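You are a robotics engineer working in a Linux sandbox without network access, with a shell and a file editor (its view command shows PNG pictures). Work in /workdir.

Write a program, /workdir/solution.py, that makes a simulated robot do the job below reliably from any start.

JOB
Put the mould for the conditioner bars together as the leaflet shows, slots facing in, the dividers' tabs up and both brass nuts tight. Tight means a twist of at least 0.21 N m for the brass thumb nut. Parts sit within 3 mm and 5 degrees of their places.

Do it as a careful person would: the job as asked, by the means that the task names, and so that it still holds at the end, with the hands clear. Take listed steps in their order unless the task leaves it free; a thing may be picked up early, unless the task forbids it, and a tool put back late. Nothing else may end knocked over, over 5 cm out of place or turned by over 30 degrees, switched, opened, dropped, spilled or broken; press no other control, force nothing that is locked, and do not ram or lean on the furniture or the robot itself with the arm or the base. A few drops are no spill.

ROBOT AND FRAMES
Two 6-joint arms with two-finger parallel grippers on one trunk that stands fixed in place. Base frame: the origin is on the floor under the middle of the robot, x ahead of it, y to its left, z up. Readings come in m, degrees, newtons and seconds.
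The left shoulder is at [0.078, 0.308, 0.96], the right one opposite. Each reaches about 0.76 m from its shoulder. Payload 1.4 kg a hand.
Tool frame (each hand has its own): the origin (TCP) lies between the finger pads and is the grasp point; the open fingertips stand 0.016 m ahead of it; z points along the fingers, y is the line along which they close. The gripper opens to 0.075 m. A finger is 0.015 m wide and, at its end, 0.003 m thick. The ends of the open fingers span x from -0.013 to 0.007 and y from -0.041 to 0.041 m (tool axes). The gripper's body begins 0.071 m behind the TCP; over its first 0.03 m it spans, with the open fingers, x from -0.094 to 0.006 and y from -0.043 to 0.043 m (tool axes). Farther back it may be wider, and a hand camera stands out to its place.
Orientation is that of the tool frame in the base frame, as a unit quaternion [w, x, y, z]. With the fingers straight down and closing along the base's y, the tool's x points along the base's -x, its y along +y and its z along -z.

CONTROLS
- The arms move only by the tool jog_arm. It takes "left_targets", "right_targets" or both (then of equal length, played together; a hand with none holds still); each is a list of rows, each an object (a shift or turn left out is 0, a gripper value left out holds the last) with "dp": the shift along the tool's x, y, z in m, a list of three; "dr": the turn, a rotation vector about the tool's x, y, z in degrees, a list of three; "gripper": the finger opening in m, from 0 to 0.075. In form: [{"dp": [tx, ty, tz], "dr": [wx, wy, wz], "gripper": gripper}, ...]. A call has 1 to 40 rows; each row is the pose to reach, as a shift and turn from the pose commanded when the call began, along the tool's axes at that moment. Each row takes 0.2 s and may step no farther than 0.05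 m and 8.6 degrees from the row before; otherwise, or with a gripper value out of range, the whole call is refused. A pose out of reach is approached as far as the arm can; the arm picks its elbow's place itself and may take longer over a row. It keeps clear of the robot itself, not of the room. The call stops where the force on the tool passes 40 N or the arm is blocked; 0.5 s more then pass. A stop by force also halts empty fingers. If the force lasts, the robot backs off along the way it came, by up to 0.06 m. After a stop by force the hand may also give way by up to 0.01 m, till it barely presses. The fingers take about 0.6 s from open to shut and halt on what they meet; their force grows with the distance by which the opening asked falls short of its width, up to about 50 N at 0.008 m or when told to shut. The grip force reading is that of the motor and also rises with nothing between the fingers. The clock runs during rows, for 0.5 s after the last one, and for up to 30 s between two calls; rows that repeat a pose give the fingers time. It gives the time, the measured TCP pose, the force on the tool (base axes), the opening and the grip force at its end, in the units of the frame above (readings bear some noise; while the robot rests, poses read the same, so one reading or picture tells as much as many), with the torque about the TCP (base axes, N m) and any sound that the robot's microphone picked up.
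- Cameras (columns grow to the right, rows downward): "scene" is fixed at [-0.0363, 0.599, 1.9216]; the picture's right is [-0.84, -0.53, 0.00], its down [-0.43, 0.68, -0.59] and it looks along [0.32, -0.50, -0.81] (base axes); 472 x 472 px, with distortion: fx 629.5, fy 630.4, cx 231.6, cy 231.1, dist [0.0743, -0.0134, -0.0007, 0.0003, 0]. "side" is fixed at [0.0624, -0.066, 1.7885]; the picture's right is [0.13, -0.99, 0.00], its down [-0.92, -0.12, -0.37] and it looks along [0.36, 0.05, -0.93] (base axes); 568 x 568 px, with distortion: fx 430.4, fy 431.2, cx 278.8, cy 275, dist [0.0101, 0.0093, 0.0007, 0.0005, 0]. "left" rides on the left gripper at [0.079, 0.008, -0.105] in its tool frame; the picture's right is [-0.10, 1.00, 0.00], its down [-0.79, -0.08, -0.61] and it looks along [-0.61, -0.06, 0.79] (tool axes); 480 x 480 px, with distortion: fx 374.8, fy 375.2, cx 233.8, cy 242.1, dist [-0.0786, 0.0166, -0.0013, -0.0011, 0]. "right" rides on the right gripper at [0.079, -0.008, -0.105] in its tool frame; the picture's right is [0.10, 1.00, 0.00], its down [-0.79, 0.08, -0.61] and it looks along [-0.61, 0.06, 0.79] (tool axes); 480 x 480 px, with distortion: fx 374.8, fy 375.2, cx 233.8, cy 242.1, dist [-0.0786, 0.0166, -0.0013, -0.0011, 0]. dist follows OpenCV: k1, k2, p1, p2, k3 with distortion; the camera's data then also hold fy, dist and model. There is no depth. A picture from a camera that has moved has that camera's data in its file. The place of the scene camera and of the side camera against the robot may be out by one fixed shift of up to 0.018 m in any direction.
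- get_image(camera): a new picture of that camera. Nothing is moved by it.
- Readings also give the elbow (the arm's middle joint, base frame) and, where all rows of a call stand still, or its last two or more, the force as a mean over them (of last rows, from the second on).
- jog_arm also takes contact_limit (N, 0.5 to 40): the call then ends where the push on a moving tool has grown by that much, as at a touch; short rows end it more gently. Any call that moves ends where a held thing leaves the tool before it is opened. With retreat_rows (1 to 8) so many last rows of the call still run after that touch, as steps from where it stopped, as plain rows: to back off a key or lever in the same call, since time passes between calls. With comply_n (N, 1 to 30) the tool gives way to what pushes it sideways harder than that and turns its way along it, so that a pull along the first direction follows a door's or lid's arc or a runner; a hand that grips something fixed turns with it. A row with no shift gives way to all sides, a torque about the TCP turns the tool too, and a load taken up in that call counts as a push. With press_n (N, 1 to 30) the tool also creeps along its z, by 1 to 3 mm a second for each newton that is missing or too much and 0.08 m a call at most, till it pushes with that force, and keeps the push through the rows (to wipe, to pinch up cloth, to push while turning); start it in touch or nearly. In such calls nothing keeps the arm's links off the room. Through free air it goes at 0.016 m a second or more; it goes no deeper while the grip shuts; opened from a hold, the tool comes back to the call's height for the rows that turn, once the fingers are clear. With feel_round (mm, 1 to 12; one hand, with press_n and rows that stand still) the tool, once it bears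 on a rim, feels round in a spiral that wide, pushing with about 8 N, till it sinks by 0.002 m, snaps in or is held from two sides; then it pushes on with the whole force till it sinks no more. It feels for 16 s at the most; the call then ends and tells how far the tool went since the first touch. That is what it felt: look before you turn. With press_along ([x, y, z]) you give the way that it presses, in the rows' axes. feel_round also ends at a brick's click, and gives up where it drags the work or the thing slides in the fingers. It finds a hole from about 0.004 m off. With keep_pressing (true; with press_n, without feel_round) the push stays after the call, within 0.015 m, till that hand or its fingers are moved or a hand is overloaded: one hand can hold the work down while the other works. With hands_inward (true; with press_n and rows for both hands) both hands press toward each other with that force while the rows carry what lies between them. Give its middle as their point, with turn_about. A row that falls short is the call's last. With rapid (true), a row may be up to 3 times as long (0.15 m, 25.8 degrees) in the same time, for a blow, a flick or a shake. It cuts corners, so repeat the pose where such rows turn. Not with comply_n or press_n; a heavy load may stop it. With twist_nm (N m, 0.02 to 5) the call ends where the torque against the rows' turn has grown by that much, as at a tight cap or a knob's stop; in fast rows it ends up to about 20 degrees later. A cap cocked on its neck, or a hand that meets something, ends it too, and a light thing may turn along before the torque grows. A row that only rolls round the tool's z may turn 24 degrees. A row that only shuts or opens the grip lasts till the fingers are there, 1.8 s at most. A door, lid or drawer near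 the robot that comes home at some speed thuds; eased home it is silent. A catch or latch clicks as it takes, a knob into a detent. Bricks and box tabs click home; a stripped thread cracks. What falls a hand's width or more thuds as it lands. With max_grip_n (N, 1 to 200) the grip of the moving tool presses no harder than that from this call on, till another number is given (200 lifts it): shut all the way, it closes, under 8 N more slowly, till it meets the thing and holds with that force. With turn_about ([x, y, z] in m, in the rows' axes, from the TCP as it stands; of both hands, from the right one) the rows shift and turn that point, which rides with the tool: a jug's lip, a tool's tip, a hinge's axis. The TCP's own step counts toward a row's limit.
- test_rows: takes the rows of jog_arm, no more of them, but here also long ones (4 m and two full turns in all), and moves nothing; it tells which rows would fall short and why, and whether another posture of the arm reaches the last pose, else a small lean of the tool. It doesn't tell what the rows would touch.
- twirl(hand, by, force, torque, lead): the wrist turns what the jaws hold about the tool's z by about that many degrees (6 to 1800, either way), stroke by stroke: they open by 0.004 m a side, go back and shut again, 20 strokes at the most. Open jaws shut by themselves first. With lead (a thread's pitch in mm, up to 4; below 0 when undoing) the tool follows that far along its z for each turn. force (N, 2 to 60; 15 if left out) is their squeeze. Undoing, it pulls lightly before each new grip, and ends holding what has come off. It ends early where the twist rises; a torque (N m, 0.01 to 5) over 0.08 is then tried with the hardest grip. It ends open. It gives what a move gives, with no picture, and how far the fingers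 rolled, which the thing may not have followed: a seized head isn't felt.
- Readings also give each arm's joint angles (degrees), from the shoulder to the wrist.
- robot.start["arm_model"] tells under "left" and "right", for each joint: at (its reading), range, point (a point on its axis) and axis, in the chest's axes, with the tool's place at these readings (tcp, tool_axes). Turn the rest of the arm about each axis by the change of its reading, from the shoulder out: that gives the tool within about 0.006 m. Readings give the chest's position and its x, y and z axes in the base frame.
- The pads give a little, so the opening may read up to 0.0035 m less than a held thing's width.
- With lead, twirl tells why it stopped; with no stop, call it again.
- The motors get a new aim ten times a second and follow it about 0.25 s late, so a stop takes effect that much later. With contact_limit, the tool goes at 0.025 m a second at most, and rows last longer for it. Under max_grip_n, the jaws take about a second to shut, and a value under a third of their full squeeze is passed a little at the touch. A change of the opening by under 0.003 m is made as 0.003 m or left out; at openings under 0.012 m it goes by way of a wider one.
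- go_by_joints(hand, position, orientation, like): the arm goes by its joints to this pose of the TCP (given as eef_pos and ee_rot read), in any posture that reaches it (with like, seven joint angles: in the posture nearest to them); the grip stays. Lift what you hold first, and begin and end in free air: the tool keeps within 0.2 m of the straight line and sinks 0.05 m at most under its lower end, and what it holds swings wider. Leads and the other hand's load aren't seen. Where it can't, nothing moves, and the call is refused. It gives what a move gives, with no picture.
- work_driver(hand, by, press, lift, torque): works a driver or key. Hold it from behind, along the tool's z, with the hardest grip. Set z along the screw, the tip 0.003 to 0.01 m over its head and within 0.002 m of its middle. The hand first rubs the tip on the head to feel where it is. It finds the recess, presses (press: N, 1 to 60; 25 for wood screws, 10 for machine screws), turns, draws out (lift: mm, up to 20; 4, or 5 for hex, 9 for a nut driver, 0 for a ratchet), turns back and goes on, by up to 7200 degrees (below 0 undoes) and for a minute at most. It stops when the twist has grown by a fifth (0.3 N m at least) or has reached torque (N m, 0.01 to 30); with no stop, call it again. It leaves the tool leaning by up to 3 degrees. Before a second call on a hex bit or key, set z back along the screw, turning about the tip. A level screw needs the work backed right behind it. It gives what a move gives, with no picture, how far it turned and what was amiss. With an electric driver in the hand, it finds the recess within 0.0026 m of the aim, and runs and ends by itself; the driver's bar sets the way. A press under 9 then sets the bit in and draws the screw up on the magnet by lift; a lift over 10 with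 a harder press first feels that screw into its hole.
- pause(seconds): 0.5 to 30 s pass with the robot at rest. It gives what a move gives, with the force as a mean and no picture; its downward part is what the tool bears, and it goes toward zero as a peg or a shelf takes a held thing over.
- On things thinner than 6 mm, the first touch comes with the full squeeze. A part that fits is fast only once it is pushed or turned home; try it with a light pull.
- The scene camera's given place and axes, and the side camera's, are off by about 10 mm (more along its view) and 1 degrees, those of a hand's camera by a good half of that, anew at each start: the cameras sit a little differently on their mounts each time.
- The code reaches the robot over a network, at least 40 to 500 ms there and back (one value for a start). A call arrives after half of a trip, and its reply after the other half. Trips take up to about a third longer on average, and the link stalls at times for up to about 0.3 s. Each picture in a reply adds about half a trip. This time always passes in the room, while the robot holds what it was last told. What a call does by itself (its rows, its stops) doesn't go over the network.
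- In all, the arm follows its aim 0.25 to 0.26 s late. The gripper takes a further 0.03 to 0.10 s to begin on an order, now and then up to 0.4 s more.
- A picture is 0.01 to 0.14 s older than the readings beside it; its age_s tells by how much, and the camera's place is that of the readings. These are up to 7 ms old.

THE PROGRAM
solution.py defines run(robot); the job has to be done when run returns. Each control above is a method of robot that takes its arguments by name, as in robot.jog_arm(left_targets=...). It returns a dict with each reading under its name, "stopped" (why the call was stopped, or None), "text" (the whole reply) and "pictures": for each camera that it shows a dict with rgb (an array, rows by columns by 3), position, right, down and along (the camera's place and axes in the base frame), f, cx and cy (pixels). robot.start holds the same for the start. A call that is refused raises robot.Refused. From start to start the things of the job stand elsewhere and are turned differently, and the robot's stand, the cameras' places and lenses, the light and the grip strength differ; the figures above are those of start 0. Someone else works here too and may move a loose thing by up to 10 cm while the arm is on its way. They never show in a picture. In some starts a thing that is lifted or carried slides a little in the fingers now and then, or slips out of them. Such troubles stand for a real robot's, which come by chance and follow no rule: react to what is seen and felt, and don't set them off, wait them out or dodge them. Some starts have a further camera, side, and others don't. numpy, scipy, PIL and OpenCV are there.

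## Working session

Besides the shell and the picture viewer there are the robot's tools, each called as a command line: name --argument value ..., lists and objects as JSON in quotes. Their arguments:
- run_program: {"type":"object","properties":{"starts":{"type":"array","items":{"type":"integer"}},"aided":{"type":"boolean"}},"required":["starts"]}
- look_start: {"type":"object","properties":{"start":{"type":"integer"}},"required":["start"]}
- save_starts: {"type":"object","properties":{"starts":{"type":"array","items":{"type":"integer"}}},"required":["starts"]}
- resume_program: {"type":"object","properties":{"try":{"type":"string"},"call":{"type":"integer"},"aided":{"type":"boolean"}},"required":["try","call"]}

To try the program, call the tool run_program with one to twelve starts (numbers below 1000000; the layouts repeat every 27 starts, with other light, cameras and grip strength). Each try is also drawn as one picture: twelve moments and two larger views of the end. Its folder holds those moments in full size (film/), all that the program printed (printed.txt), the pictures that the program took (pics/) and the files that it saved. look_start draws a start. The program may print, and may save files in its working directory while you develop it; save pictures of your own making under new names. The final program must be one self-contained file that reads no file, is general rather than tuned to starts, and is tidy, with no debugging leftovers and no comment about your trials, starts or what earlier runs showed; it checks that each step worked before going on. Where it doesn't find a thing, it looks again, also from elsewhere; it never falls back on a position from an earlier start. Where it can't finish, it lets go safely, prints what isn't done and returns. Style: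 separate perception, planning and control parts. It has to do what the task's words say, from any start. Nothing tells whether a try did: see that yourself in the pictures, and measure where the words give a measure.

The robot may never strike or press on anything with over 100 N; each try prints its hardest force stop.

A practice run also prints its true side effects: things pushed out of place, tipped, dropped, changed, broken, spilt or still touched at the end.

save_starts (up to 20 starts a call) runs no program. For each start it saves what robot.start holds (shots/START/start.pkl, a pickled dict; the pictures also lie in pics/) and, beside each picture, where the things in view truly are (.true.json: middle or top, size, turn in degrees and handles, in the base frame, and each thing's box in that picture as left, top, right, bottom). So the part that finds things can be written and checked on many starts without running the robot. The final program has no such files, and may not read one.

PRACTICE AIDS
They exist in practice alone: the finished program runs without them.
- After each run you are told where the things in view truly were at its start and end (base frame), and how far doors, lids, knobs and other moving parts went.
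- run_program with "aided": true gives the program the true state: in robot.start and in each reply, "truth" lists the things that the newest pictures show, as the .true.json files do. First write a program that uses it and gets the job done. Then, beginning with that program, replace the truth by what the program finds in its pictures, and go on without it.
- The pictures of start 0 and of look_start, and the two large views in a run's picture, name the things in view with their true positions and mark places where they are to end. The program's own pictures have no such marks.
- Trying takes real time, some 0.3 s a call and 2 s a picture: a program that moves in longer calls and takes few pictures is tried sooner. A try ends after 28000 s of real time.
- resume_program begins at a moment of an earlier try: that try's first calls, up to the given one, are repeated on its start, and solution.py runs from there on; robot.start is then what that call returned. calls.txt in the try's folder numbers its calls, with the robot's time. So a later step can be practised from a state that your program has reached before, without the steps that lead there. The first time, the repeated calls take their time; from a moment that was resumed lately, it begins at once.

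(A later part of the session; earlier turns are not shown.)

```bash
cd /workdir; cat src/g_grasps.py src/h_arm.py
```

```text
# ======================================================================================
# Planning: grasps and regrasps
# ======================================================================================

APPROACH = 0.045            # the hand comes in along its own axis from this far back
# By how much the fingers may open beyond a part's width, to take it and to leave it.
TAKING, LEAVING = np.array([0.024, 0.014]), np.array([0.016, 0.010, 0.005])
LEANS = np.array([0, 10, -10, 20, -20, 30, -30, 38, -38, 46, -46]) * DEG
REGRASP_COST, HANDOVER_COST = 3.0, 4.0


@dataclass(eq=False)
class Grasp:
    tool: np.ndarray        # the tool's pose in the shape's frame
    contact: np.ndarray     # the point between the fingers, in the shape's frame
    width: float
    cost: float
    swings: bool = False    # whether leaning fingers swing the part into line as they shut
    leeway: float = 0.0     # 1 for a grasp that has been made, where less room will do


def grasp_family(contacts, closing, approaches, pitches, tips, width, swings=False):
    """Grasps that pivot about the closing line; tips is how far the fingers reach past it (mm)."""
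    family = []
    for contact, line, approach, pitch, tip in itertools.product(
            contacts, (closing, -closing), approaches, pitches, tips):
        contact = np.array(contact) * MM
        along = rot(line * pitch * DEG) @ approach
        tool = pose(contact + (tip - 16) * MM * along,
                    np.column_stack([np.cross(line, along), line, along]))
        cost = 6 * abs(contact[0]) + 0.03 * (max(tips) - tip)
        family.append(Grasp(tool, contact, width * MM, cost, swings))
    return family


PITCHES, FLAT_PITCHES = range(-40, 41, 10), (-40, -20, 0, 20, 40)
GRASPS = {
    BASE: grasp_family([(0, 0, 48)], Y, [-Z], PITCHES, [10], 8),    # on a stud, from its foot
    SIDE: (grasp_family([(x, 0, 42) for x in (-36, -12, 12, 36)], Y, [-Z], PITCHES, [13], 14, True)
           + grasp_family([(x, 0, 27.5) for x in (-30, 0, 30)], Z, [Y, -Y], FLAT_PITCHES, [2], 55)),
    WALL: (grasp_family([(0, 0, 38)], Y, [-Z], PITCHES, [11], 10, True)
           + grasp_family([(0, 0, 18)], X, [Y, -Y], FLAT_PITCHES, [3, 0], 67)),
    DIVIDER: (grasp_family([(0, 0, 58)], Y, [-Z], PITCHES, [12], 3)
              + grasp_family([(0, 0, 22)], X, [Y, -Y], FLAT_PITCHES, [0.5, -2, -5], 67)),
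    BAR: (grasp_family([(0, 0, 5)], Y, [-Z], PITCHES, [4], 34)
          + grasp_family([(-22, 0, 5), (22, 0, 5)], Y, [-Z, Z], FLAT_PITCHES, [3.5, 0], 34)
          + grasp_family([(-22, 0, 5), (22, 0, 5)], Z, [Y, -Y], FLAT_PITCHES, [8], 10)),
    NUT: grasp_family([(0, 0, 14)], Y, [-Z], range(-180, 180, 15), [9, 5], 28),
}
# Turns that leave a shape as it was.
SYMMETRIES = {shape: pose(rotation=turns(2, np.arange(count) * 2 * np.pi / count))
              for shape, count in ((SIDE, 1), (WALL, 2), (DIVIDER, 2), (BAR, 2), (NUT, 24))}
# The ways in which a part may be put down between two grasps.
STOPOVERS = {SIDE: [UPRIGHT], WALL: [UPRIGHT], DIVIDER: [ON_BACK], BAR: [UPRIGHT],
             NUT: [UPRIGHT, turns(1, np.pi / 2)]}


def posture_cost(kinematics, tools, least=3 * DEG):
    """A small cost that grows near the joints' limits, and is infinite with less room than least."""
    room = kinematics.room(kinematics.solve(tools))
    return np.where(room > least, 0.8 * np.exp(-room.clip(0) / (9 * DEG)), np.inf)


def backed_off(tools, distance=APPROACH):
    return shifted(tools, -distance * tools[..., :3, 2])


def leaned(tools, pivots, angles):
    """Tool poses swung about level lines, through the pivots, that cross the closing line."""
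    axes = unit(np.cross(Z, tools[..., :3, 1]))
    swing = Rotation.from_rotvec((axes * angles[..., None]).reshape(-1, 3)).as_matrix()
    return pose(pivots, swing.reshape(tools.shape[:-2] + (3, 3))) @ shifted(tools, -pivots)


def squared_up(shape, frame, line):
    """A pose; a round part's is turned about its axis till its y axis comes nearest to a line."""
    if shape is not NUT:
        return frame
    return frame @ pose(rotation=turns(2, np.arctan2(-frame[:3, 0] @ line, frame[:3, 1] @ line)))


@dataclass
class Hold:
    """A hand on a part: the part's pose, the grasp, and how the hand leans as it takes it."""
    hand: str
    frame: np.ndarray
    grasp: Grasp
    lean: float
    opening: float

    @property
    def tool(self):
        return leaned(self.frame @ self.grasp.tool, carry(self.frame, self.grasp.contact[None])[0],
                      np.array(self.lean))


class Holds:
    """The cost of each state, that is each hand with each grasp, on a part at each of some poses.

    The hand must be able to back off and to rise from there, and may tilt only so far.
    """

    def __init__(self, arms, obstacles, frames, grasps, margins, leans=LEANS[:1], rise=0.02,
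                 tilt=63 * DEG, facing=False):
        self.frames, self.states = frames, list(itertools.product(HANDS, grasps))
        self.leans, self.margins = np.array(list(itertools.product(leans, margins))).T
        self.obstacles, self.rise, self.tilt, self.facing = obstacles, rise, tilt, facing
        table = np.array([self._costs(arms[hand], grasp) for hand, grasp in self.states])
        self.costs, self.ways = table.min(2).T, table.argmin(2).T

    def _openings(self, grasp):
        return np.minimum(grasp.width + self.margins + 0.03 * abs(np.sin(self.leans)), WIDE_OPEN)

    def _costs(self, arm, grasp):
        frames = np.repeat(self.frames[:, None], len(self.leans), 1)
        tools = frames @ grasp.tool
        live = (abs(tools[..., 2, 1]) < 0.4) | self.facing
        live &= (self.leans == 0) | grasp.swings & (frames[..., 2, 2] > 0.97)
        if self.leans.any():
            tools = leaned(tools, carry(frames, grasp.contact[None])[..., 0, :], self.leans)
        tilts = np.arccos(np.clip(-tools[..., 2, 2], -1, 1))
        live &= tilts < self.tilt
        if self.facing:
            live &= arm.kinematics.sign * tools[..., 1, 2] > 0.4
        costs = np.where(live, grasp.cost + 0.4 * tilts ** 2 + 0.6 * abs(self.leans)
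                         + 15 * (self.margins.max() - self.margins), np.inf)
        for moved in (lambda t: t, backed_off, lambda t: shifted(t, self.rise * Z)):
            live = np.isfinite(costs)
            if live.any():
                costs[live] += posture_cost(arm.kinematics, moved(tools[live]),
                                            (3 - 2.5 * grasp.leeway) * DEG) / 2
        openings = self._openings(grasp)
        for opening in np.unique(openings):
            live = np.isfinite(costs) & (openings == opening)
            if live.any():
                points = hand_points(arm.eye, opening, coarse=len(frames) > 60)
                clearance = self.obstacles.clearance(tools[live], points, floor_weight=3)
                costs[live] += np.where(clearance >= -4 * MM * grasp.leeway,
                                        np.exp(-clearance.clip(0) / (3 * MM)), np.inf)
        return costs

    def hold(self, place, state):
        (hand, grasp), way = self.states[state], self.ways[place, state]
        return Hold(hand, self.frames[place], grasp, self.leans[way], self._openings(grasp)[way])


def free_rests(shape, rotations, obstacles, table, count=700):
    """Random poses in which a shape would rest firmly on one level, clear of everything."""
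    spots = MAP.points[table & (MAP.points[..., 0] < 0.64)]
    frames = []
    for spot in spots[RANDOM.integers(len(spots), size=6 * count)]:
        rotation = turns(2, RANDOM.uniform(0, 2 * np.pi)) @ rotations[RANDOM.integers(len(rotations))]
        frames.append(resting(shape, rotation, spot, obstacles.ground[obstacles.GRID.index(spot)]))
    frames = np.array(frames)
    points = thin_out(shape.points, 12 * MM)
    around = carry(frames, (points - shape.centre) * (1 + 0.014 / (shape.high - shape.centre))
                   + shape.centre)
    level = np.ptp(obstacles.ground[obstacles.GRID.index(around)], axis=1) == 0
    frames = frames[level & table[MAP.index(around)].all(1)]
    return frames[obstacles.clearance(frames, points, floor_weight=0) >= 14 * MM][:count]


def meeting_places(shape, obstacles, count=2500):
    """Random poses of a shape in the air between the arms."""
    rotations = Rotation.random(count, random_state=RANDOM).as_matrix()
    centres = RANDOM.uniform((0.33, -0.06, 0.85), (0.48, 0.06, 0.92), (count, 3))
    frames = pose(centres - rotations @ shape.centre, rotations)
    return frames[obstacles.clearance(frames, thin_out(shape.points, 12 * MM)) >= 24 * MM]


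def gap_between(first, second):
    """About how far two open hands on one part stay apart; each is given as its eye and its hold."""
    gaps = []
    for (eye, hold), (other_eye, other_hold) in ((first, second), (second, first)):
        points = carry(inverse(other_hold.grasp.tool) @ hold.grasp.tool,
                       hand_points(eye, hold.opening, coarse=True))
        gaps += [shape.depth(carry(inverse(frame), points)).min()
                 for shape, frame in hand_pieces(other_eye, other_hold.opening)]
    return min(gaps)


class Route:
    """The cost that remains, from each state, till a part is in one of some seats.

    At first only the direct ways count. A grasp that a hand has now may be given as held.
    """

    def __init__(self, arms, obstacles, shape, seats, held=None):
        self.arms, self.obstacles, self.shape = arms, obstacles, shape
        self.grasps = GRASPS[shape] + [held] * (held is not None)
        frames = (seats[:, None] @ SYMMETRIES[shape]).reshape(-1, 4, 4)
        self.seated = Holds(arms, obstacles, frames, self.grasps, LEAVING, rise=ENTRY[shape] + 0.02,
                            tilt=(9 if shape is NUT else 52) * DEG)
        self.options = np.array([self.seated.costs.min(0)] + [[np.inf] * len(self.seated.states)] * 2)
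        self.takeable = np.array([0 if grasp.leeway == 0 else np.inf for _, grasp in self.seated.states])

    @property
    def remaining(self):
        return self.options.min(0)

    def add_regrasps(self, table):
        """Lets the part also be put down and taken anew, or handed over."""
        frames = free_rests(self.shape, STOPOVERS[self.shape], self.obstacles, table)
        self.resting = Holds(self.arms, self.obstacles, frames, self.grasps, TAKING[:1])
        self.meeting, self.handovers = self._handovers()
        for _ in range(5):
            onward = self.remaining + self.takeable
            self.via_rest = self.resting.costs + (
                REGRASP_COST + (self.resting.costs + onward).min(1, keepdims=True, initial=np.inf))
            self.via_hand = self.handovers + onward
            self.options[1:] = self.via_rest.min(0, initial=np.inf), self.via_hand.min(1)

    def _handovers(self):
        """The holds in the air, and the cost of each handover from one state to another."""
        count = len(self.grasps)
        handovers = np.full((2 * count, 2 * count), np.inf)
        if self.shape is NUT:
            return None, handovers
        meeting = Holds(self.arms, self.obstacles, meeting_places(self.shape, self.obstacles),
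                        self.grasps, TAKING[:1], facing=True)
        for left in range(count):
            live = np.flatnonzero(np.isfinite(meeting.costs[:, left]))
            costs = (meeting.costs[live, left, None] + meeting.costs[live, count:]).min(0, initial=np.inf)
            for right in count + np.flatnonzero(np.isfinite(costs)):
                pair = [(self.arms[hand].eye, meeting.hold(0, state))
                        for hand, state in zip(HANDS, (left, right))]
                if pair[0][1].grasp.tool[:3, 2] @ pair[1][1].grasp.tool[:3, 2] < 0.3:
                    gap = gap_between(*pair)
                    if gap > 7 * MM:
                        handovers[left, right] = handovers[right, left] = (
                            HANDOVER_COST + costs[right - count] + 3 * np.exp(-gap / (8 * MM)))
        return meeting, handovers

    def best_take(self, frame, obstacles):
        """The cost and the hold of the best way to take a part that rests at a pose."""
        frames = squared_up(self.shape, frame, np.cross(Z, frame[:3, 2]))[None]
        if self.shape is NUT:
            frames = frames @ SYMMETRIES[NUT][:12]
        holds = Holds(self.arms, obstacles, frames, self.grasps, TAKING,
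                      LEANS if self.shape in (SIDE, WALL) else LEANS[:1])
        totals = holds.costs + self.remaining
        place, state = np.unravel_index(totals.argmin(), totals.shape)
        return totals[place, state], holds.hold(place, state)

    def held_state(self, hand):
        return self.seated.states.index((hand, self.grasps[-1]))

    def best_move(self, state):
        """What to do next from a state: "seat" or "rest" with its hold, or "pass" with both."""
        option = self.options[:, state].argmin()
        if option == 0:
            return "seat", self.seated.hold(self.seated.costs[:, state].argmin(), state)
        if option == 1:
            return "rest", self.resting.hold(self.via_rest[:, state].argmin(), state)
        taker = self.via_hand[state].argmin()
        place = (self.meeting.costs[:, state] + self.meeting.costs[:, taker]).argmin()
        return "pass", (self.meeting.hold(place, state), self.meeting.hold(place, taker))
# ======================================================================================
# Control: one soft arm
# ======================================================================================

FRICTION = np.array([0.42, 1.3, 0.85, 0.85, 0.85, 0.85]) * DEG
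SAG = np.array([0.08, 0.1, 0.35, 0, 0, 0]) * DEG
# How far each joint may miss a small step; the shoulder and the elbow stick and slip.
COARSENESS = np.array([0.08, 0.4, 0.5, 0.12, 0.12, 0.12]) * DEG
STIFFNESS = np.array([80.0, 80, 80, 10, 10, 10])    # N m per radian
WEIGHTS = {SIDE: 1.4, WALL: 0.3, DIVIDER: 0.1, BAR: 0.6, NUT: 0.45}    # N
SHOULDER, ROLL = 1, 5


class Trouble(Exception):
    """A step can't go on as planned."""


class Lost(Trouble):
    """A part isn't where it was thought to be."""

    def __init__(self, body, how="isn't where it was"):
        super().__init__(f"the {body.shape.name} {how}")
        self.body = body


class Arm:
    """Moves an arm along joint paths. Each joint is led by the angle that its friction holds
    back, which is learnt from where the moves end.

    Joint angles given to its methods are true ones, as the estimate has them.
    """

    def __init__(self, robot, hand, estimate):
        self.robot, self.hand, self.estimate = robot, hand, estimate
        self.state = estimate.arms[hand]
        self.kinematics, self.nominal = self.state.kinematics, self.state.nominal
        self.lead = np.stack([-SAG, FRICTION], 1)
        self.lead_doubt = np.array([np.diag([f, 0.3 * f]) ** 2 for f in FRICTION])
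        self.grip = WIDE_OPEN
        self.load, self.grasp = None, None      # the part that it carries, and how it took it
        self.read(robot.start)
        self.command, self.anchored = self.reading.copy(), False

    # ---- readings

    def read(self, reply):
        """Takes in a reply; the tool's place is read more finely than the joints."""
        joints = np.delete(reply[f"{self.hand}_joint angles"], 2) * DEG
        tool, axes, points = self.nominal.chain(joints)
        lever = np.cross(axes, tool[:3, 3] - points)
        miss = np.array(reply[f"{self.hand}_eef_pos"]) - tool[:3, 3]
        self.reading = joints + lever @ np.linalg.solve(lever.T @ lever + 0.01 * np.eye(3), miss)
        self.estimate.note_joints(self.hand, self.reading)
        self.state.opening = reply[f"{self.hand}_grip_width"]
        self.reply = reply

    @property
    def joints(self):
        state = self.state
        return state.joints + self.estimate.joint_errors(self.hand, state.joints, state.lag, state.noise)

    @property
    def tool(self):
        return self.estimate.tool(self.hand)

    def picture(self):
        shot = self.robot.get_image(camera=self.hand)["pictures"][self.hand]
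        return self.estimate.add_picture(self.hand, shot)

    # ---- commands

    def rows(self, commands):
        """jog_arm's rows that lead from the standing command through joint commands."""
        relative = inverse(self.nominal.tool(self.command)) @ self.nominal.tool(commands)
        return [{"dp": frame[:3, 3].tolist(), "dr": (rotvec(frame) / DEG).tolist(),
                 "gripper": float(self.grip)} for frame in relative]

    def call(self, control, **arguments):
        try:
            self.read(getattr(self.robot, control)(**arguments))
        except self.robot.Refused as refusal:
            raise Trouble(f"a move was refused: {refusal}") from refusal

    def send(self, commands, **options):
        """Plays joint commands, one to a row; steps too long for a row are divided."""
        steps, last = [], self.command
        for command in np.clip(commands, JOINT_LOW - 8 * DEG * (np.arange(6) == 2), JOINT_HIGH):
            twist = twist_between(*self.nominal.tool(np.array([last, command])))
            count = int(max(length(twist[:3]) / 0.045, length(twist[3:]) / (8.4 * DEG))) + 1
            steps += list(np.linspace(last, command, count + 1)[1:])
            last = command
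        for start in range(0, len(steps), 40):
            part = np.array(steps[start:start + 40])
            self.call("jog_arm", **{f"{self.hand}_targets": self.rows(part)}, **options)
            self.command = part[-1]
            stopped = self.reply["stopped"] or "out of reach" in self.reply["text"]
            if stopped:
                self.lose_command()
                self.call("pause", seconds=1.0)
            if self.load and self.state.opening < 0.4 * self.grasp.width:
                raise Lost(self.load, "slipped out of the fingers")
            if stopped:
                raise Trouble(f"the {self.hand} arm was stopped")

    def lose_command(self):
        """After a stop, the standing command is only known to lie near the readings."""
        self.command, self.anchored = self.reading.copy(), False

    def anchor(self):
        """Makes the standing command known exactly; the hand must be in free air."""
        if self.anchored:
            return
        command = np.clip(self.reading + self.offset(self.reading), JOINT_LOW, JOINT_HIGH)
        tool = self.nominal.tool(command)
        self.call("go_by_joints", hand=self.hand, position=tool[:3, 3].tolist(),
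                  orientation=np.roll(Rotation.from_matrix(tool[:3, :3]).as_quat(), 1).tolist(),
                  like=np.insert(command / DEG, 2, 0).tolist())
        self.command, self.anchored = command, True

    def offset(self, readings, force=0 * Z):
        """What a command must add to hold the arm and its load, and to push with a force."""
        tool, axes, points = self.nominal.chain(readings)
        torques = np.cross(axes, tool[..., None, :3, 3] - points) @ force
        if self.load:
            centre = carry(tool @ self.load.frame, self.load.shape.centre[None])
            torques += np.cross(axes, centre - points)[..., 2] * WEIGHTS[self.load.shape]
        return self.lead[:, 0] + torques / STIFFNESS

    def as_read(self, path):
        """The readings at which the arm truly has these joint angles."""
        state = self.state
        steps = np.diff(np.vstack([self.joints, path]), axis=0)
        out, lag = [], state.lag
        for joints, step in zip(path, steps):
            lag = np.clip(lag - step / PLAY, -1, 1)
            reading = joints - self.estimate.values[state.offsets]
            out.append(joints - self.estimate.joint_errors(self.hand, reading, lag, state.noise))
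        return np.array(out)

    def paced(self, goals, pace):
        """Readings along a path, at most pace metres apart, and closer at a long path's ends."""
        goals = np.vstack([self.state.joints, goals])
        tools = self.nominal.tool(goals)
        turn = length(rotvec(tools[1:, :3, :3] @ np.swapaxes(tools[:-1, :3, :3], 1, 2)))
        steps = np.maximum(length(np.diff(tools[:, :3, 3], axis=0)), 0.3 * turn)
        travelled = np.r_[0, np.cumsum(steps + 1e-9)]
        count = int(travelled[-1] / pace) + 1
        marks = np.arange(count + 1.0)
        if count > 3:
            marks = np.sort(np.r_[marks, 0.4, count - 0.4])
        return np.array([np.interp(marks / count * travelled[-1], travelled, column)
                         for column in goals.T]).T

    def follow(self, path, pace=0.035, free=True, wait=2, extra=0.0, force=0 * Z, ease=True,
               grip=None, **options):
        """Moves along a joint path, pushing with a force, and then eases the joints' drive.

        A move that may end in a touch isn't free, and teaches nothing about friction.
        extra adds to the lead of the joints that move. With grip, the fingers move first.
        """
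        goals = self.paced(self.as_read(path), pace)
        drives = [np.zeros(6)]
        for step in np.diff(goals, axis=0):
            drives.append(np.clip(drives[-1] + step / (0.04 * DEG), -1, 1))
        commands = list(goals + self.offset(goals, force) + (self.lead[:, 1] + extra) * drives)[1:]
        for waypoint in goals[2:-2]:
            self.estimate.note_joints(self.hand, waypoint)
        self.grip = self.grip if grip is None else grip
        self.send(np.array([self.command] * (grip is not None) + commands + commands[-1:] * wait
                           + [goals[-1] + self.offset(goals[-1])] * ease), **options)
        if free and self.anchored:
            self.learn(commands[-1], drives[-1], (self.reading - goals[0]) * drives[-1] > 0.15 * DEG)

    def relax(self):
        """Takes the strain out of the joints, where they are."""
        self.follow(self.joints[None], free=False, wait=0, ease=False)

    def learn(self, command, drive, moved):
        """Updates each moved joint's lead from how far it stayed behind its command."""
        misses = command - self.reading - self.offset(self.reading) - drive * self.lead[:, 1]
        for j in np.flatnonzero(moved & (abs(drive) == 1)):
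            row = np.array([1, drive[j]])
            doubt = self.lead_doubt[j] + np.diag([0.04, 0.02]) ** 2 * DEG ** 2
            gain = doubt @ row / (row @ doubt @ row + (0.25 * FRICTION[j]) ** 2)
            self.lead[j] += gain * np.clip(misses[j], -2 * FRICTION[j], 2 * FRICTION[j])
            self.lead_doubt[j] = doubt - np.outer(gain, row @ doubt)

    def glide(self, tool, pace=0.012, **options):
        """Moves the tool along a straight line."""
        path = self.kinematics.solve(straight(self.tool, tool))
        if (self.kinematics.room(path) < min(self.kinematics.room(self.joints), 0) - 3 * DEG).any():
            raise Trouble("a place is out of reach")
        self.follow(path, pace, **options)

    def correction(self, joints, miss, point, weights):
        """The change of the fewest and finest joints that takes back a weighted miss.

        miss is the twist about a point that is wanted at these joint angles.
        """
        _, axes, points = self.kinematics.chain(joints)
        design = weights @ np.vstack([np.cross(axes, point - points).T, axes.T])
        best, best_cost = np.zeros(6), length(weights @ miss) ** 2
        for moving in list(itertools.product((False, True), repeat=6))[1:]:
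            columns = design * moving
            change = np.linalg.solve(columns.T @ columns + np.eye(6) / (4 * DEG) ** 2,
                                     columns.T @ weights @ miss)
            cost = (length(weights @ miss - design @ change) ** 2 + ((columns * COARSENESS) ** 2).sum()
                    + (change ** 2).sum() / (4 * DEG) ** 2)
            if cost < best_cost:
                best, best_cost = change, cost
        return best

    def settle(self, aim, weights, tries=6):
        """Nudges the joints until a weighted miss is under 1; gives its last size.

        aim gives the joint angles, the twist wanted there and the point that it is about.
        """
        extra = np.zeros(6)
        for attempt in range(tries + 1):
            joints, miss, point = aim()
            change = self.correction(joints, miss, point, weights)
            if length(weights @ miss) < 1 or attempt == tries or not change.any():
                return length(weights @ miss)
            before = self.reading
            self.follow((self.joints + change)[None], wait=1, extra=extra)
            short = abs(change) - (self.reading - before) * np.sign(change)
            extra = np.where(short > 0.5 * abs(change), extra + np.minimum(short, 0.4 * FRICTION), 0)

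    def settle_at(self, tool, weights, tries=4):
        return self.settle(lambda: (self.joints, twist_between(self.tool, tool), self.tool[:3, 3]),
                           weights, tries)

    def set_grip(self, opening, **options):
        """Moves only the fingers."""
        self.grip = opening
        self.send(self.command[None], **options)
```

```bash
cd /workdir; cat src/i_cell.py src/j_skills.py exp/harness.py exp/x4.py exp/x5.py
```

```text
# ======================================================================================
# Control: moving about the table and looking at it
# ======================================================================================

PARTS = {SIDE: 2, WALL: 2, DIVIDER: 5, BAR: 2, NUT: 2}


class Cell:
    """The robot at its table: what it knows, and how it moves and looks about."""

    def __init__(self, robot):
        self.estimate = Estimate()
        self.arms = {hand: Arm(robot, hand, self.estimate) for hand in HANDS}
        self.finder = Finder(self.estimate)
        self.base = None
        self.backdrop = np.full(MAP.shape[1], 0.6)
        self.table = np.zeros(MAP.shape, bool)

    def bodies(self, shape):
        return [body for body in self.estimate.bodies if body.shape is shape]

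    def held(self, arm):
        return next((body for body in self.estimate.bodies if body.parent == arm.hand), None)

    def placed(self, *without):
        """The shapes on the table with their poses."""
        return [(shape, self.estimate.where(body)) for body in self.estimate.bodies
                for shape in [body.shape] * (body not in without) + [HOLDER] * body.in_holder
                if body.parent not in HANDS]

    def obstacles(self, *without):
        return Obstacles(self.finder.boards, self.backdrop, self.placed(*without))

    # ---- moving

    def outline(self, arm):
        """Points all over a hand and what it holds, in the tool frame."""
        body = self.held(arm)
        if body is None:
            return hand_points(arm.state.eye, max(arm.grip, arm.state.opening), coarse=True)
        load = carry(body.frame, thin_out(body.shape.points, 8 * MM))
        return np.vstack([hand_points(arm.state.eye, arm.state.opening, coarse=True), load])

    def travel(self, arm, joints):
        """Takes a hand to a posture, clear of everything."""
        path = plan_path(arm.kinematics, self.obstacles(), self.outline(arm), arm.joints, joints)
        if path is None:
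            raise Trouble("there is no clear way")
        if not arm.follow(path):
            raise Trouble(f"the {arm.hand} arm was stopped: {arm.reply['stopped']}")

    def park(self, arm):
        goal = polar_posture(arm.kinematics, *PARKING)
        if abs(arm.joints - goal).max() > 20 * DEG:
            self.travel(arm, goal)

    def use(self, hand):
        """Gives an arm, with the other one out of its way."""
        self.park(self.arms[HANDS[hand == "left"]])
        return self.arms[hand]

    # ---- looking

    def check_fingers(self, picture):
        """Finds a camera's true mount from how it shows the open fingers."""
        fit = self.estimate.fit_fingers(picture)
        if fit and fit.edges > 0.7:
            self.estimate.accept(picture, None, fit)

    def sweep(self, arm, postures):
        """Takes pictures from high postures, and ends parked."""
        pictures = []
        for posture in postures + [PARKING]:
            if not arm.follow(swept(arm.joints, polar_posture(arm.kinematics, *posture))):
                raise Trouble(f"the {arm.hand} arm was stopped: {arm.reply['stopped']}")
            if posture is not PARKING:
                pictures.append(arm.picture())
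                if len(pictures) in (1, 2, 5, 9):
                    self.check_fingers(pictures[-1])
        return pictures

    def survey(self):
        """Finds the base, the boards and the parts."""
        for arm in self.arms.values():
            arm.anchor()
            self.sweep(arm, [])
        pictures = [picture for arm in self.arms.values() for picture in self.sweep(arm, SURVEY)]
        self.base = self.finder.find_base(pictures)
        if self.base is None:
            raise Trouble("the base wasn't found")
        self.finder.map_boards(pictures)
        for shape, count in PARTS.items():
            self.finder.find(shape, pictures, count)
        self.backdrop = backdrop_line(self.finder.boards, self.placed())
        self.table = table_top(self.finder.boards, self.backdrop, self.estimate.where(self.base))

    def sight(self, picture, body, attempts=3):
        """Takes a part's fit to a picture into the estimate, if it convinces."""
        fit = self.estimate.fit(picture, body, attempts)
        if convincing(fit):
            self.estimate.accept(picture, body, fit)
        return convincing(fit)
# ======================================================================================
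# Control: picking, putting down and inserting
# ======================================================================================

GRIP_FORCE = 25
HOVER = 7 * MM


def tolerance(frame, shift, turn):
    """Weights for a twist in the room, from what may be missed along a frame's axes."""
    return np.diag(np.diag(spread(shift, turn)) ** -0.5) @ both(frame).T


def in_fingers(frame, grasp):
    """A part's pose in the tool frame once the fingers have centred it and turned it square."""
    contact = carry(frame, grasp.contact[None])[0]
    closing = frame[:3, :3] @ grasp.tool[:3, 1]
    axis = np.cross(closing, Y)
    swing = rot(unit(axis) * np.arctan2(length(axis), closing[1]))
    return pose(contact * (1, 0, 1), swing) @ shifted(frame, -contact)


class Missed(Trouble):
    """A part isn't where it was thought to be."""


class Skills:
    """What the hands do with parts."""

    def __init__(self, cell):
        self.cell, self.estimate = cell, cell.estimate

    def pick(self, body, hold):
        """Takes a part and lifts it clear."""
        cell, estimate = self.cell, self.estimate
        arm = cell.use(hold.hand)
        planned = estimate.where(body)
        arm.grip = hold.opening
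        cell.travel(arm, arm.kinematics.solve(backed_off(hold.tool)))

        def target():
            now = estimate.where(body)
            if body.shape is NUT:
                return shifted(hold.tool, np.diff(carry(np.array([planned, now]), NUT.centre[None]), axis=0)[0, 0])
            return now @ inverse(planned) @ hold.tool

        estimate.loosen(body, spread((1.5, 1.5, 0.3), (0.3, 0.3, 1)))
        if not cell.sight(arm.picture(), body):
            raise Missed(f"the {body.shape.name} has gone")
        arm.settle_at(backed_off(target()), tolerance(hold.tool, (3, 2, 8), (3, 4, 3)), tries=2)
        arm.glide(target(), free=False)
        arm.settle_at(target(), tolerance(hold.tool, (2, 1.5, 2), (3, 4, 2)), tries=3)
        frame = inverse(arm.tool) @ target() @ inverse(hold.tool) @ hold.frame
        arm.set_grip(0.0, max_grip_n=GRIP_FORCE)
        if abs(arm.state.opening - hold.grasp.width + 1 * MM) > 2.5 * MM:
            raise Missed(f"the {body.shape.name} wasn't gripped well")
        if body.in_holder:
            holder = estimate.add_body(HOLDER, estimate.where(body), spread(1, 1))
            body.in_holder = False
        estimate.assume(body, arm.hand, in_fingers(frame, hold.grasp), spread((2.5, 0.7, 2.5), (1.5, 4, 1.5)))
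        arm.load = body
        arm.follow(raised(arm.kinematics, arm.tool, 0.03)[1:], pace=0.015, free=False)
        cell.sight(arm.picture(), body)
        return arm

    def look_at_work(self, arm, body):
        """Fits the base, the sides on it and the held part to one new picture."""
        picture = arm.picture()
        self.estimate.loosen(body, spread((0.7, 0.1, 0.7), (0.2, 1, 0.2)))
        self.cell.sight(picture, self.cell.base)
        for side in self.cell.bodies(SIDE):
            if side.seat is not None:
                self.cell.sight(picture, side)
        return self.cell.sight(picture, body)

    def insert(self, arm, body, seat):
        """Lowers a held part into its seat, given as a function, and lets go."""
        cell, estimate, entry = self.cell, self.estimate, ENTRY[body.shape]
        kinematics = arm.kinematics

        def tool_at(height):
            return shifted(estimate.where(cell.base) @ seat(), height * Z) @ inverse(body.frame)

        def on_arc(joints, height):
            """These joint angles with the shoulder turned till the part is at a height over its seat."""
            joints = joints.copy()
            for _ in range(3):
                tool, axes, points = kinematics.chain(joints)
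                foot = (tool @ body.frame)[:3, 3]
                rate = np.cross(axes[SHOULDER], foot - points[SHOULDER])[2]
                joints[SHOULDER] += ((tool_at(height) @ body.frame)[2, 3] - foot[2]) / rate
            return joints

        def landing():
            joints = on_arc(arm.joints, entry)
            part = kinematics.tool(joints) @ body.frame
            return joints, twist_between(part, tool_at(entry) @ body.frame), part[:3, 3]

        cell.travel(arm, kinematics.solve(tool_at(entry + 0.022)))
        self.look_at_work(arm, body)
        arm.follow(on_arc(kinematics.solve(tool_at(entry)), entry + HOVER)[None])
        weights = tolerance(estimate.where(cell.base) @ seat(), *FITS[body.shape])
        for _ in range(2):
            self.look_at_work(arm, body)
            arm.settle(landing, weights)
        arm.follow(on_arc(arm.joints, entry - 7 * MM)[None], pace=0.005, free=False)
        arm.glide(tool_at(-2 * MM), free=False)
        return twist_between(tool_at(0) @ body.frame, estimate.where(body))

    def release(self, arm, body, grasp):
        arm.load = None
        arm.follow(arm.joints[None], free=False, wait=0)
        arm.set_grip(opening_for(grasp, RELEASE_MARGIN))
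        self.estimate.reparent(body, None)
        arm.glide(backed_off(arm.tool), free=False)


# What a part may miss as it enters: shifts (mm) and turns (degrees) along its own axes.
FITS = {SIDE: ((1.2, 0.9, 50), (2, 0.8, 0.4)), WALL: ((1.0, 0.7, 50), (2, 2, 1)),
        DIVIDER: ((1.0, 0.7, 50), (2, 2, 1)), BAR: ((0.6, 0.6, 50), (2, 2, 1.5)),
        NUT: ((0.6, 0.6, 50), (1.5, 1.5, 90))}
import pickle,time as _time,io as _io,os as _os,functools as _ft,traceback as _tb
np.set_printoptions(precision=2,suppress=True,linewidth=200)
_LOG=[None];_ROBOT=[None]
def log(*a):
    print('[%d]'%_ROBOT[0].n,*a,file=_LOG[0],flush=True)
class Logged:
    def __init__(s,r,n=0): s.r=r;s.start=r.start;s.Refused=r.Refused;s.n=n;s.t=_time.time();s.spent=0;s.truth=r.start.get('truth');s.time=0
    def __getattr__(s,name):
        def f(**k):
            t=_time.time();o=getattr(s.r,name)(**k);s.spent+=_time.time()-t;s.n+=1;s.time=o.get('time_s',s.time)
            if o.get('truth'): s.truth=o['truth']
            if name!='get_image':
                extra=[l for l in o['text'].split('\n') if not l.startswith(('time_s','left','right','chest'))]
                if o.get('stopped') or name in('twirl','work_driver'): log('   REPLY',name,k if name!='jog_arm' else '',' | '.join(l for l in o['text'].split('\n') if not l.startswith(('chest','left_el','right_el',{'left':'right','right':'left'}[k.get('hand') or ('left' if 'left_targets' in k else 'right')]))))
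                elif extra[1:] or extra and 'stops so far' not in extra[0]: log('   REPLY',name,extra)
            return o
        return f
class _P(pickle.Pickler):
    def __init__(s,f): super().__init__(f);s.ids={id(v):k for k,v in globals().items() if isinstance(v,Shape) or (isinstance(v,type) and v.__module__==Shape.__module__)}
    def persistent_id(s,o):
        if isinstance(o,Logged): return 'robot'
        if isinstance(o,Grasp): return 'g%s %d'%[(s.ids[id(sh)],i) for sh,gs in GRASPS.items() for i,g in enumerate(gs) if g is o][0]
        return s.ids.get(id(o))
class _U(pickle.Unpickler):
    def persistent_load(s,k):
        if k=='robot': return _ROBOT[0]
        if k[0]=='g' and ' ' in k: return GRASPS[globals()[k[1:].split()[0]]][int(k.split()[1])]
        return globals()[k]
def checkpoint(state,what=''):
    with open('ck%d.pkl'%_ROBOT[0].n,'wb') as f:_P(f).dump(state)
    log('CHECKPOINT',what)
def restore_checkpoint(path):
    _ROBOT[0].n=int(path.split('ck')[-1].split('.')[0]);return _U(open(path,'rb')).load()
_NAMES={'mould base':BASE,'slotted side':SIDE,'end wall':WALL,'pink divider':DIVIDER,'clamp bar':BAR,'brass thumb nut':NUT}
def truth_error(E,b):
    T=_ROBOT[0].truth
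    if not T: return ''
    T=T['things'] if isinstance(T,dict) else T
    F=E.where(b);c=carry(F,b.shape.centre[None])[0];ts=[t for t in T if _NAMES.get(t['name']) is b.shape]
    if not ts: return ''
    t=min(ts,key=lambda t:length(c-t['centre']))
    return 'est-true %s yaw %.1f tilt %.0f/%d'%(((c-t['centre'])/MM).round(1),wrap(heading(F)-(t['yaw']+(90 if b.shape in(WALL,DIVIDER,BAR) else 0))*DEG,np.pi)/DEG,np.arccos(F[2,2].clip(-1,1))/DEG,t['tilt'])
def tw(t): return '%s %s'%((t[:3]/MM).round(1),(t[3:]/DEG).round(1))
def fs(f): return 'None' if f is None else 'n%3d e%.2f col%.2f con%.2f s%.1f'%(f.count,f.edges,f.colour,f.contrast,f.surprise)
def after(cls,name):
    def deco(g):
        old=getattr(cls,name)
        def new(*a,**k):
            return g(old,*a,**k)
        setattr(cls,name,new)
    return deco
def overlay(E,pic,scale=2):
    im=(255*(pic.rgb[...,::-1]/255)**.75).astype('u1');im=cv2.resize(im,None,fx=scale,fy=scale,interpolation=cv2.INTER_CUBIC);placed=E.scenery(pic)
    for i,(s,f) in enumerate(placed):
        if length(f[:3,3])>.4: continue
        for u in trace(pic,s,f,placed[:i]+placed[i+1:],most=500).pixels: cv2.circle(im,tuple(np.rint(((u+.5)*scale-.5)*16).astype(int)),11,(0,255,0),-1,cv2.LINE_AA,4)
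    return im
_PENDING=[]
def flush_overlay():
    while _PENDING:
        E,pic,n=_PENDING.pop();_os.makedirs('ov',exist_ok=True)
        with open('ov/%03d.pkl'%n,'wb') as f:_P(f).dump((dict(f=pic.focal[0],fy=pic.focal[1],cx=pic.centre[0],cy=pic.centre[1],dist=pic.distortion,rgb=pic.rgb.astype('u1')),[(s.name,FINGERS.index(s) if s in FINGERS else 0,f) for s,f in E.scenery(pic)]))
@after(Arm,'picture')
def _(old,arm):
    flush_overlay();p=old(arm);_PENDING.append((arm.estimate,p,_ROBOT[0].n));return p
@after(Arm,'send')
def _(old,arm,*a,**k):
    flush_overlay();return old(arm,*a,**k)
@after(Arm,'follow')
def _(old,arm,path,*a,**k):
    q0=arm.joints;r=old(arm,path,*a,**k);h=arm.hand
    log('   follow',h[0],'d',((path[-1]-q0)/DEG).round(2),'miss',((arm.joints-path[-1])/DEG).round(2),tw(twist_between(arm.kinematics.tool(path[-1]),arm.tool)),'F',arm.reply[h+'_contact_force'],'w',arm.state.opening);return r
_RAW=[]
@after(Arm,'learn')
def _(old,arm,command,drive,moved):
    _RAW.append((arm.hand,command,drive,moved,arm.reading,arm.load and (arm.load.shape.name,arm.load.frame),arm.lead.copy(),_ROBOT[0].n));old(arm,command,drive,moved)
@after(Arm,'set_grip')
def _(old,arm,o,**k):
    t=arm.tool;old(arm,o,**k);log('  grip',o,'->',arm.state.opening,arm.reply[arm.hand+'_grip_force'],'moved',tw(twist_between(t,arm.tool)))
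@after(Arm,'settle')
def _(old,arm,aim,w,*a,**k):
    m=aim()[1];r=old(arm,aim,w,*a,**k);log('  settle',tw(m),'->',tw(aim()[1]),'%.1f'%r);return r
@after(Cell,'sight')
def _(old,cell,pic,b,*a,**k):
    E=cell.estimate;f0=E.relative(pic,b)[0];fits=[];fit=E.fit
    E.fit=lambda *a,**k:(fits.append(fit(*a,**k)),fits[-1])[1]
    try:r=old(cell,pic,b,*a,**k)
    finally: del E.fit
    log('  sight',b.shape.name,r,fs(fits[-1]),'shift',tw(both(E.camera(pic))@twist_between(f0,E.relative(pic,b)[0])),truth_error(E,b));return r
def harness(main):
    def run(robot):
        _LOG[0]=open('log.txt','w');_ROBOT[0]=Logged(robot)
        try: main(_ROBOT[0])
        except Exception: log(_tb.format_exc());print(_tb.format_exc()[-600:])
        finally: flush_overlay();pickle.dump(_RAW,open('raw.pkl','wb'));r=_ROBOT[0];print('calls',r.n,'sim %.0f real %.0f robot %.0f'%(r.time,_time.time()-r.t,r.spent))
    return run
def transfer(cell,sk,shape,seat0):
    E=cell.estimate;arms={h:a.state for h,a in cell.arms.items()}
    sides=[b for b in cell.bodies(SIDE) if b.seat is not None]
    seat=lambda:true_seat(shape,seat0,sides)
    best=None;grasps=[g for g in GRASPS[NUT] if g.tool[2,2]<-.999] if shape is NUT else None
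    for b in cell.bodies(shape):
        if b.seat is not None or E.where(b)[2,2]<.9: continue
        obs=cell.obstacles(b);t=_time.time()
        start=Holds(arms,obs,shape,squared_up(shape,E.where(b))[None],0.02,np.array([OPEN_MARGIN,.014]),LEANS[:1],grasps)
        goal=Holds(arms,obs,shape,(E.where(cell.base)@seat())[None],ENTRY[shape]+0.02,np.array([.002]),grasps=grasps)
        tot=start.costs[0]+goal.costs[0];k=tot.argmin();log('plan',shape.name,tot[k],start.costs.min(),goal.costs.min(),'%.1fs'%(_time.time()-t))
        if best is None or tot[k]<best[0]: best=(tot[k],b,start.hold(0,k),goal.hold(0,k))
    c,b,take,leave=best
    if not np.isfinite(c): print('no plan',shape.name);return False
    log('TRANSFER',shape.name,take.hand,'lean',take.lean/DEG,'contact',take.grasp.contact,'q',cell.arms[take.hand].kinematics.solve(np.array([take.tool,leave.tool]))/DEG)
    arm=sk.pick(b,take)
    sym=inverse(E.where(cell.base)@seat())@leave.frame
    if shape is NUT: sym=shifted(sym,8*MM*Z);ENTRY[NUT]=2*MM
    r=sk.insert(arm,b,lambda:seat()@sym);log('INSERTED',tw(r));print(shape.name,tw(r))
    if shape is NUT:
        checkpoint((cell,b),'on stud');screw(cell,arm,b);return
    sk.release(arm,b,take.grasp)
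    E.reparent(b,cell.base);b.seat=seat0@sym;E.loosen(b,spread(2,2));p=arm.picture();cell.sight(p,cell.base);cell.sight(p,b)
    log('SEATED',tw(twist_between(b.seat,b.frame)));b.frame=b.seat
    return True

def stroke(arm,tool,sink=0.):
    angles=np.arange(0,720,4)*DEG
    tools=tool@pose(rotation=turns(2,angles));ok=arm.kinematics.room(arm.kinematics.solve(tools))>5*DEG
    runs=np.split(np.arange(len(ok)),np.flatnonzero(np.diff(ok))+1);run=max((r for r in runs if ok[r[0]]),key=len)
    return tools[run]
def screw(cell,arm,b,n=7):
    E=cell.estimate;h=arm.hand;k=arm.kinematics
    arm.load=None;arm.follow(arm.joints[None],free=False,wait=0);E.reparent(b,cell.base);arm.set_grip(.046)
    def show():
        p=arm.picture();E.loosen(b,spread((.3,.3,1),(.3,.3,1)));cell.sight(p,cell.base);cell.sight(p,b);t=min([t for t in _ROBOT[0].truth if 'nut' in t['name']],key=lambda t:length(t['centre']-E.where(b)[:3,3]));log('NUT',t['centre'],t['yaw'],t['tilt'],'z est',b.frame[2,3]/MM)
    for i in range(n):
        show()
        tool=E.where(cell.base)@pose((STUD_X*MM,0,b.frame[2,3]+.021),FLIP_X);T=stroke(arm,tool);Q=k.solve(T)
        j=abs(Q[:,5]-arm.joints[5]).argmin()
        arm.follow(Q[:j+1][::-1],pace=.04);log('M back',arm.reply[h+'_moment'])
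        arm.settle_at(T[0],tolerance(T[0],(2,2,2),(3,3,20)),tries=2)
        arm.set_grip(0.,max_grip_n=12)
        ok=arm.follow(k.solve(shifted(T,-.008*Z)),pace=.04,free=False,ease=False,twist_nm=.15);log('STROKE',len(T)*4,ok,arm.reply[h+'_moment'],arm.reply[h+'_contact_force'],'lag',(arm.command-arm.reading)/DEG,arm.reply['time_s'])
        if not ok: checkpoint((cell,b),'stopped');show();break
        arm.follow(arm.joints[None],free=False,wait=0);arm.set_grip(.046)
    show();checkpoint((cell,b),'end')
def main(robot):
    cell,i=restore_checkpoint('/workdir/runs/009_start20/ck227.pkl');E=cell.estimate
    for h,a in cell.arms.items():
        a.load=None;k=TrueKinematics(h);a.kinematics=a.state.kinematics=k;a.nominal.limits=k.nominal.limits
    cell.base.frame=shifted(cell.base.frame,-2*MM*Z);E._correct(0*E.values)
    for b in E.bodies:
        if b.parent is cell.base: b.seat=shifted(b.seat,2*MM*Z);b.frame=shifted(b.frame,(b.seat[2,3]-b.frame[2,3])*Z) if b.shape is SIDE else b.seat
    sk=Skills(cell)
    for b in cell.estimate.bodies: log(b.shape.name,truth_error(cell.estimate,b))
    for i,(shape,seat) in list(enumerate(STEPS))[10:11]+[(12,STEPS[12])]:
        checkpoint((cell,i),shape.name)
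        transfer(cell,sk,shape,seat)
run=harness(main)
def transfer(cell,sk,shape,seat0):
    E=cell.estimate;arms={h:a.state for h,a in cell.arms.items()}
    sides=[b for b in cell.bodies(SIDE) if b.seat is not None]
    seat=lambda:true_seat(shape,seat0,sides)
    best=None;grasps=[g for g in GRASPS[NUT] if g.tool[2,2]<-.999] if shape is NUT else None
    for b in cell.bodies(shape):
        if b.seat is not None or E.where(b)[2,2]<.9: continue
        obs=cell.obstacles(b);t=_time.time()
        start=Holds(arms,obs,shape,squared_up(shape,E.where(b))[None],0.02,np.array([OPEN_MARGIN,.014]),LEANS[:1],grasps)
        goal=Holds(arms,obs,shape,(E.where(cell.base)@seat())[None],ENTRY[shape]+0.02,np.array([.002]),grasps=grasps)
        tot=start.costs[0]+goal.costs[0];k=tot.argmin();log('plan',shape.name,tot[k],start.costs.min(),goal.costs.min(),'%.1fs'%(_time.time()-t))
        if best is None or tot[k]<best[0]: best=(tot[k],b,start.hold(0,k),goal.hold(0,k))
    c,b,take,leave=best
    if not np.isfinite(c): print('no plan',shape.name);return False
    log('TRANSFER',shape.name,take.hand,'lean',take.lean/DEG,'contact',take.grasp.contact,'q',cell.arms[take.hand].kinematics.solve(np.array([take.tool,leave.tool]))/DEG)
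    arm=sk.pick(b,take)
    sym=inverse(E.where(cell.base)@seat())@leave.frame
    if shape is NUT: sym=shifted(sym,8*MM*Z);ENTRY[NUT]=2*MM
    r=sk.insert(arm,b,lambda:seat()@sym);log('INSERTED',tw(r));print(shape.name,tw(r))
    if shape is NUT:
        checkpoint((cell,b),'on stud');screw(cell,arm,b);return
    sk.release(arm,b,take.grasp)
    E.reparent(b,cell.base);b.seat=seat0@sym;E.loosen(b,spread(2,2));p=arm.picture();cell.sight(p,cell.base);cell.sight(p,b)
    log('SEATED',tw(twist_between(b.seat,b.frame)));b.frame=b.seat
    return True

def stroke(arm,tool,sink=0.):
    angles=np.arange(0,720,4)*DEG
    tools=tool@pose(rotation=turns(2,angles));ok=arm.kinematics.room(arm.kinematics.solve(tools))>5*DEG
    runs=np.split(np.arange(len(ok)),np.flatnonzero(np.diff(ok))+1);run=max((r for r in runs if ok[r[0]]),key=len)
    return tools[run]
def screw(cell,arm,b,n=7):
    E=cell.estimate;h=arm.hand;k=arm.kinematics
    def show():
        p=arm.picture();E.loosen(b,spread((.3,.3,1),(.3,.3,1)));cell.sight(p,cell.base);cell.sight(p,b);t=min([t for t in _ROBOT[0].truth if 'nut' in t['name']],key=lambda t:length(t['centre']-E.where(b)[:3,3]));log('NUT',t['centre'],t['yaw'],t['tilt'],'z est',b.frame[2,3]/MM)
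    for i in range(n):
        show();checkpoint((cell,b))
        tool=E.where(cell.base)@pose((STUD_X*MM,0,b.frame[2,3]+.021),FLIP_X);T=stroke(arm,tool);Q=k.solve(T)
        j=abs(Q[:,5]-arm.joints[5]).argmin()
        arm.follow(Q[:j+1][::-1],pace=.04);log('M back',arm.reply[h+'_moment'])
        arm.settle_at(T[0],tolerance(T[0],(2,2,2),(3,3,20)),tries=2)
        arm.set_grip(0.,max_grip_n=12)
        ok=arm.follow(k.solve(shifted(T,-.008*Z)),pace=.04,free=False,ease=False,twist_nm=.15);log('STROKE',len(T)*4,ok,arm.reply[h+'_moment'],arm.reply[h+'_contact_force'],'lag',(arm.command-arm.reading)/DEG,arm.reply['time_s'])
        if not ok or arm.reply[h+'_moment'][2]>.25 or abs(arm.command-arm.reading)[5]>2.5*DEG: checkpoint((cell,b),'stopped');break
        arm.follow(arm.joints[None],free=False,wait=0);arm.set_grip(.046)
    show();checkpoint((cell,b),'end')

def main(robot):
    global JOINT_LOW
    cell,b=restore_checkpoint('/workdir/runs/017_start20/ck412.pkl');E=cell.estimate
    JOINT_LOW=JOINT_LOW-12*DEG*(np.arange(6)==2);arm=cell.arms['left']
    for k in (arm.nominal,arm.kinematics.nominal): k.limits=np.array([JOINT_LOW,JOINT_HIGH])
    E._correct(0*E.values)
    screw(cell,arm,b,5);h='left';k=arm.kinematics
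    arm.follow(arm.joints[None],free=False,wait=0);arm.set_grip(.046);arm.glide(backed_off(arm.tool,.003),free=False);arm.anchor()
    tool=E.where(cell.base)@pose((STUD_X*MM,0,b.frame[2,3]+.021),FLIP_X);T=stroke(arm,tool);Q=k.solve(T)
    j=abs(Q[:,5]-arm.joints[5]).argmin();arm.follow(Q[:j+1][::-1],pace=.04);arm.settle_at(T[0],tolerance(T[0],(2,2,2),(3,3,20)),tries=2)
    arm.set_grip(0.,max_grip_n=200);checkpoint((cell,b),'hard')
    q0=arm.reading.copy();c0=arm.command.copy()
    for i in range(1,25):
        arm.send(np.array([c0-i*1*DEG*(np.arange(6)==5)]*3));arm.picture();t=min([t for t in _ROBOT[0].truth if 'nut' in t['name']],key=lambda t:length(t['centre']-E.where(b)[:3,3]))
        log('TIGHT',i,arm.reply[h+'_moment'],arm.reply[h+'_contact_force'],(arm.reading-q0)/DEG,t['yaw'],arm.reply['left_grip_force'])
        if arm.reply[h+'_moment'][2]>.6: break
    arm.send(np.array([arm.reading]*3));log('M',arm.reply[h+'_moment']);arm.set_grip(.046);arm.picture()
run=harness(main)
```

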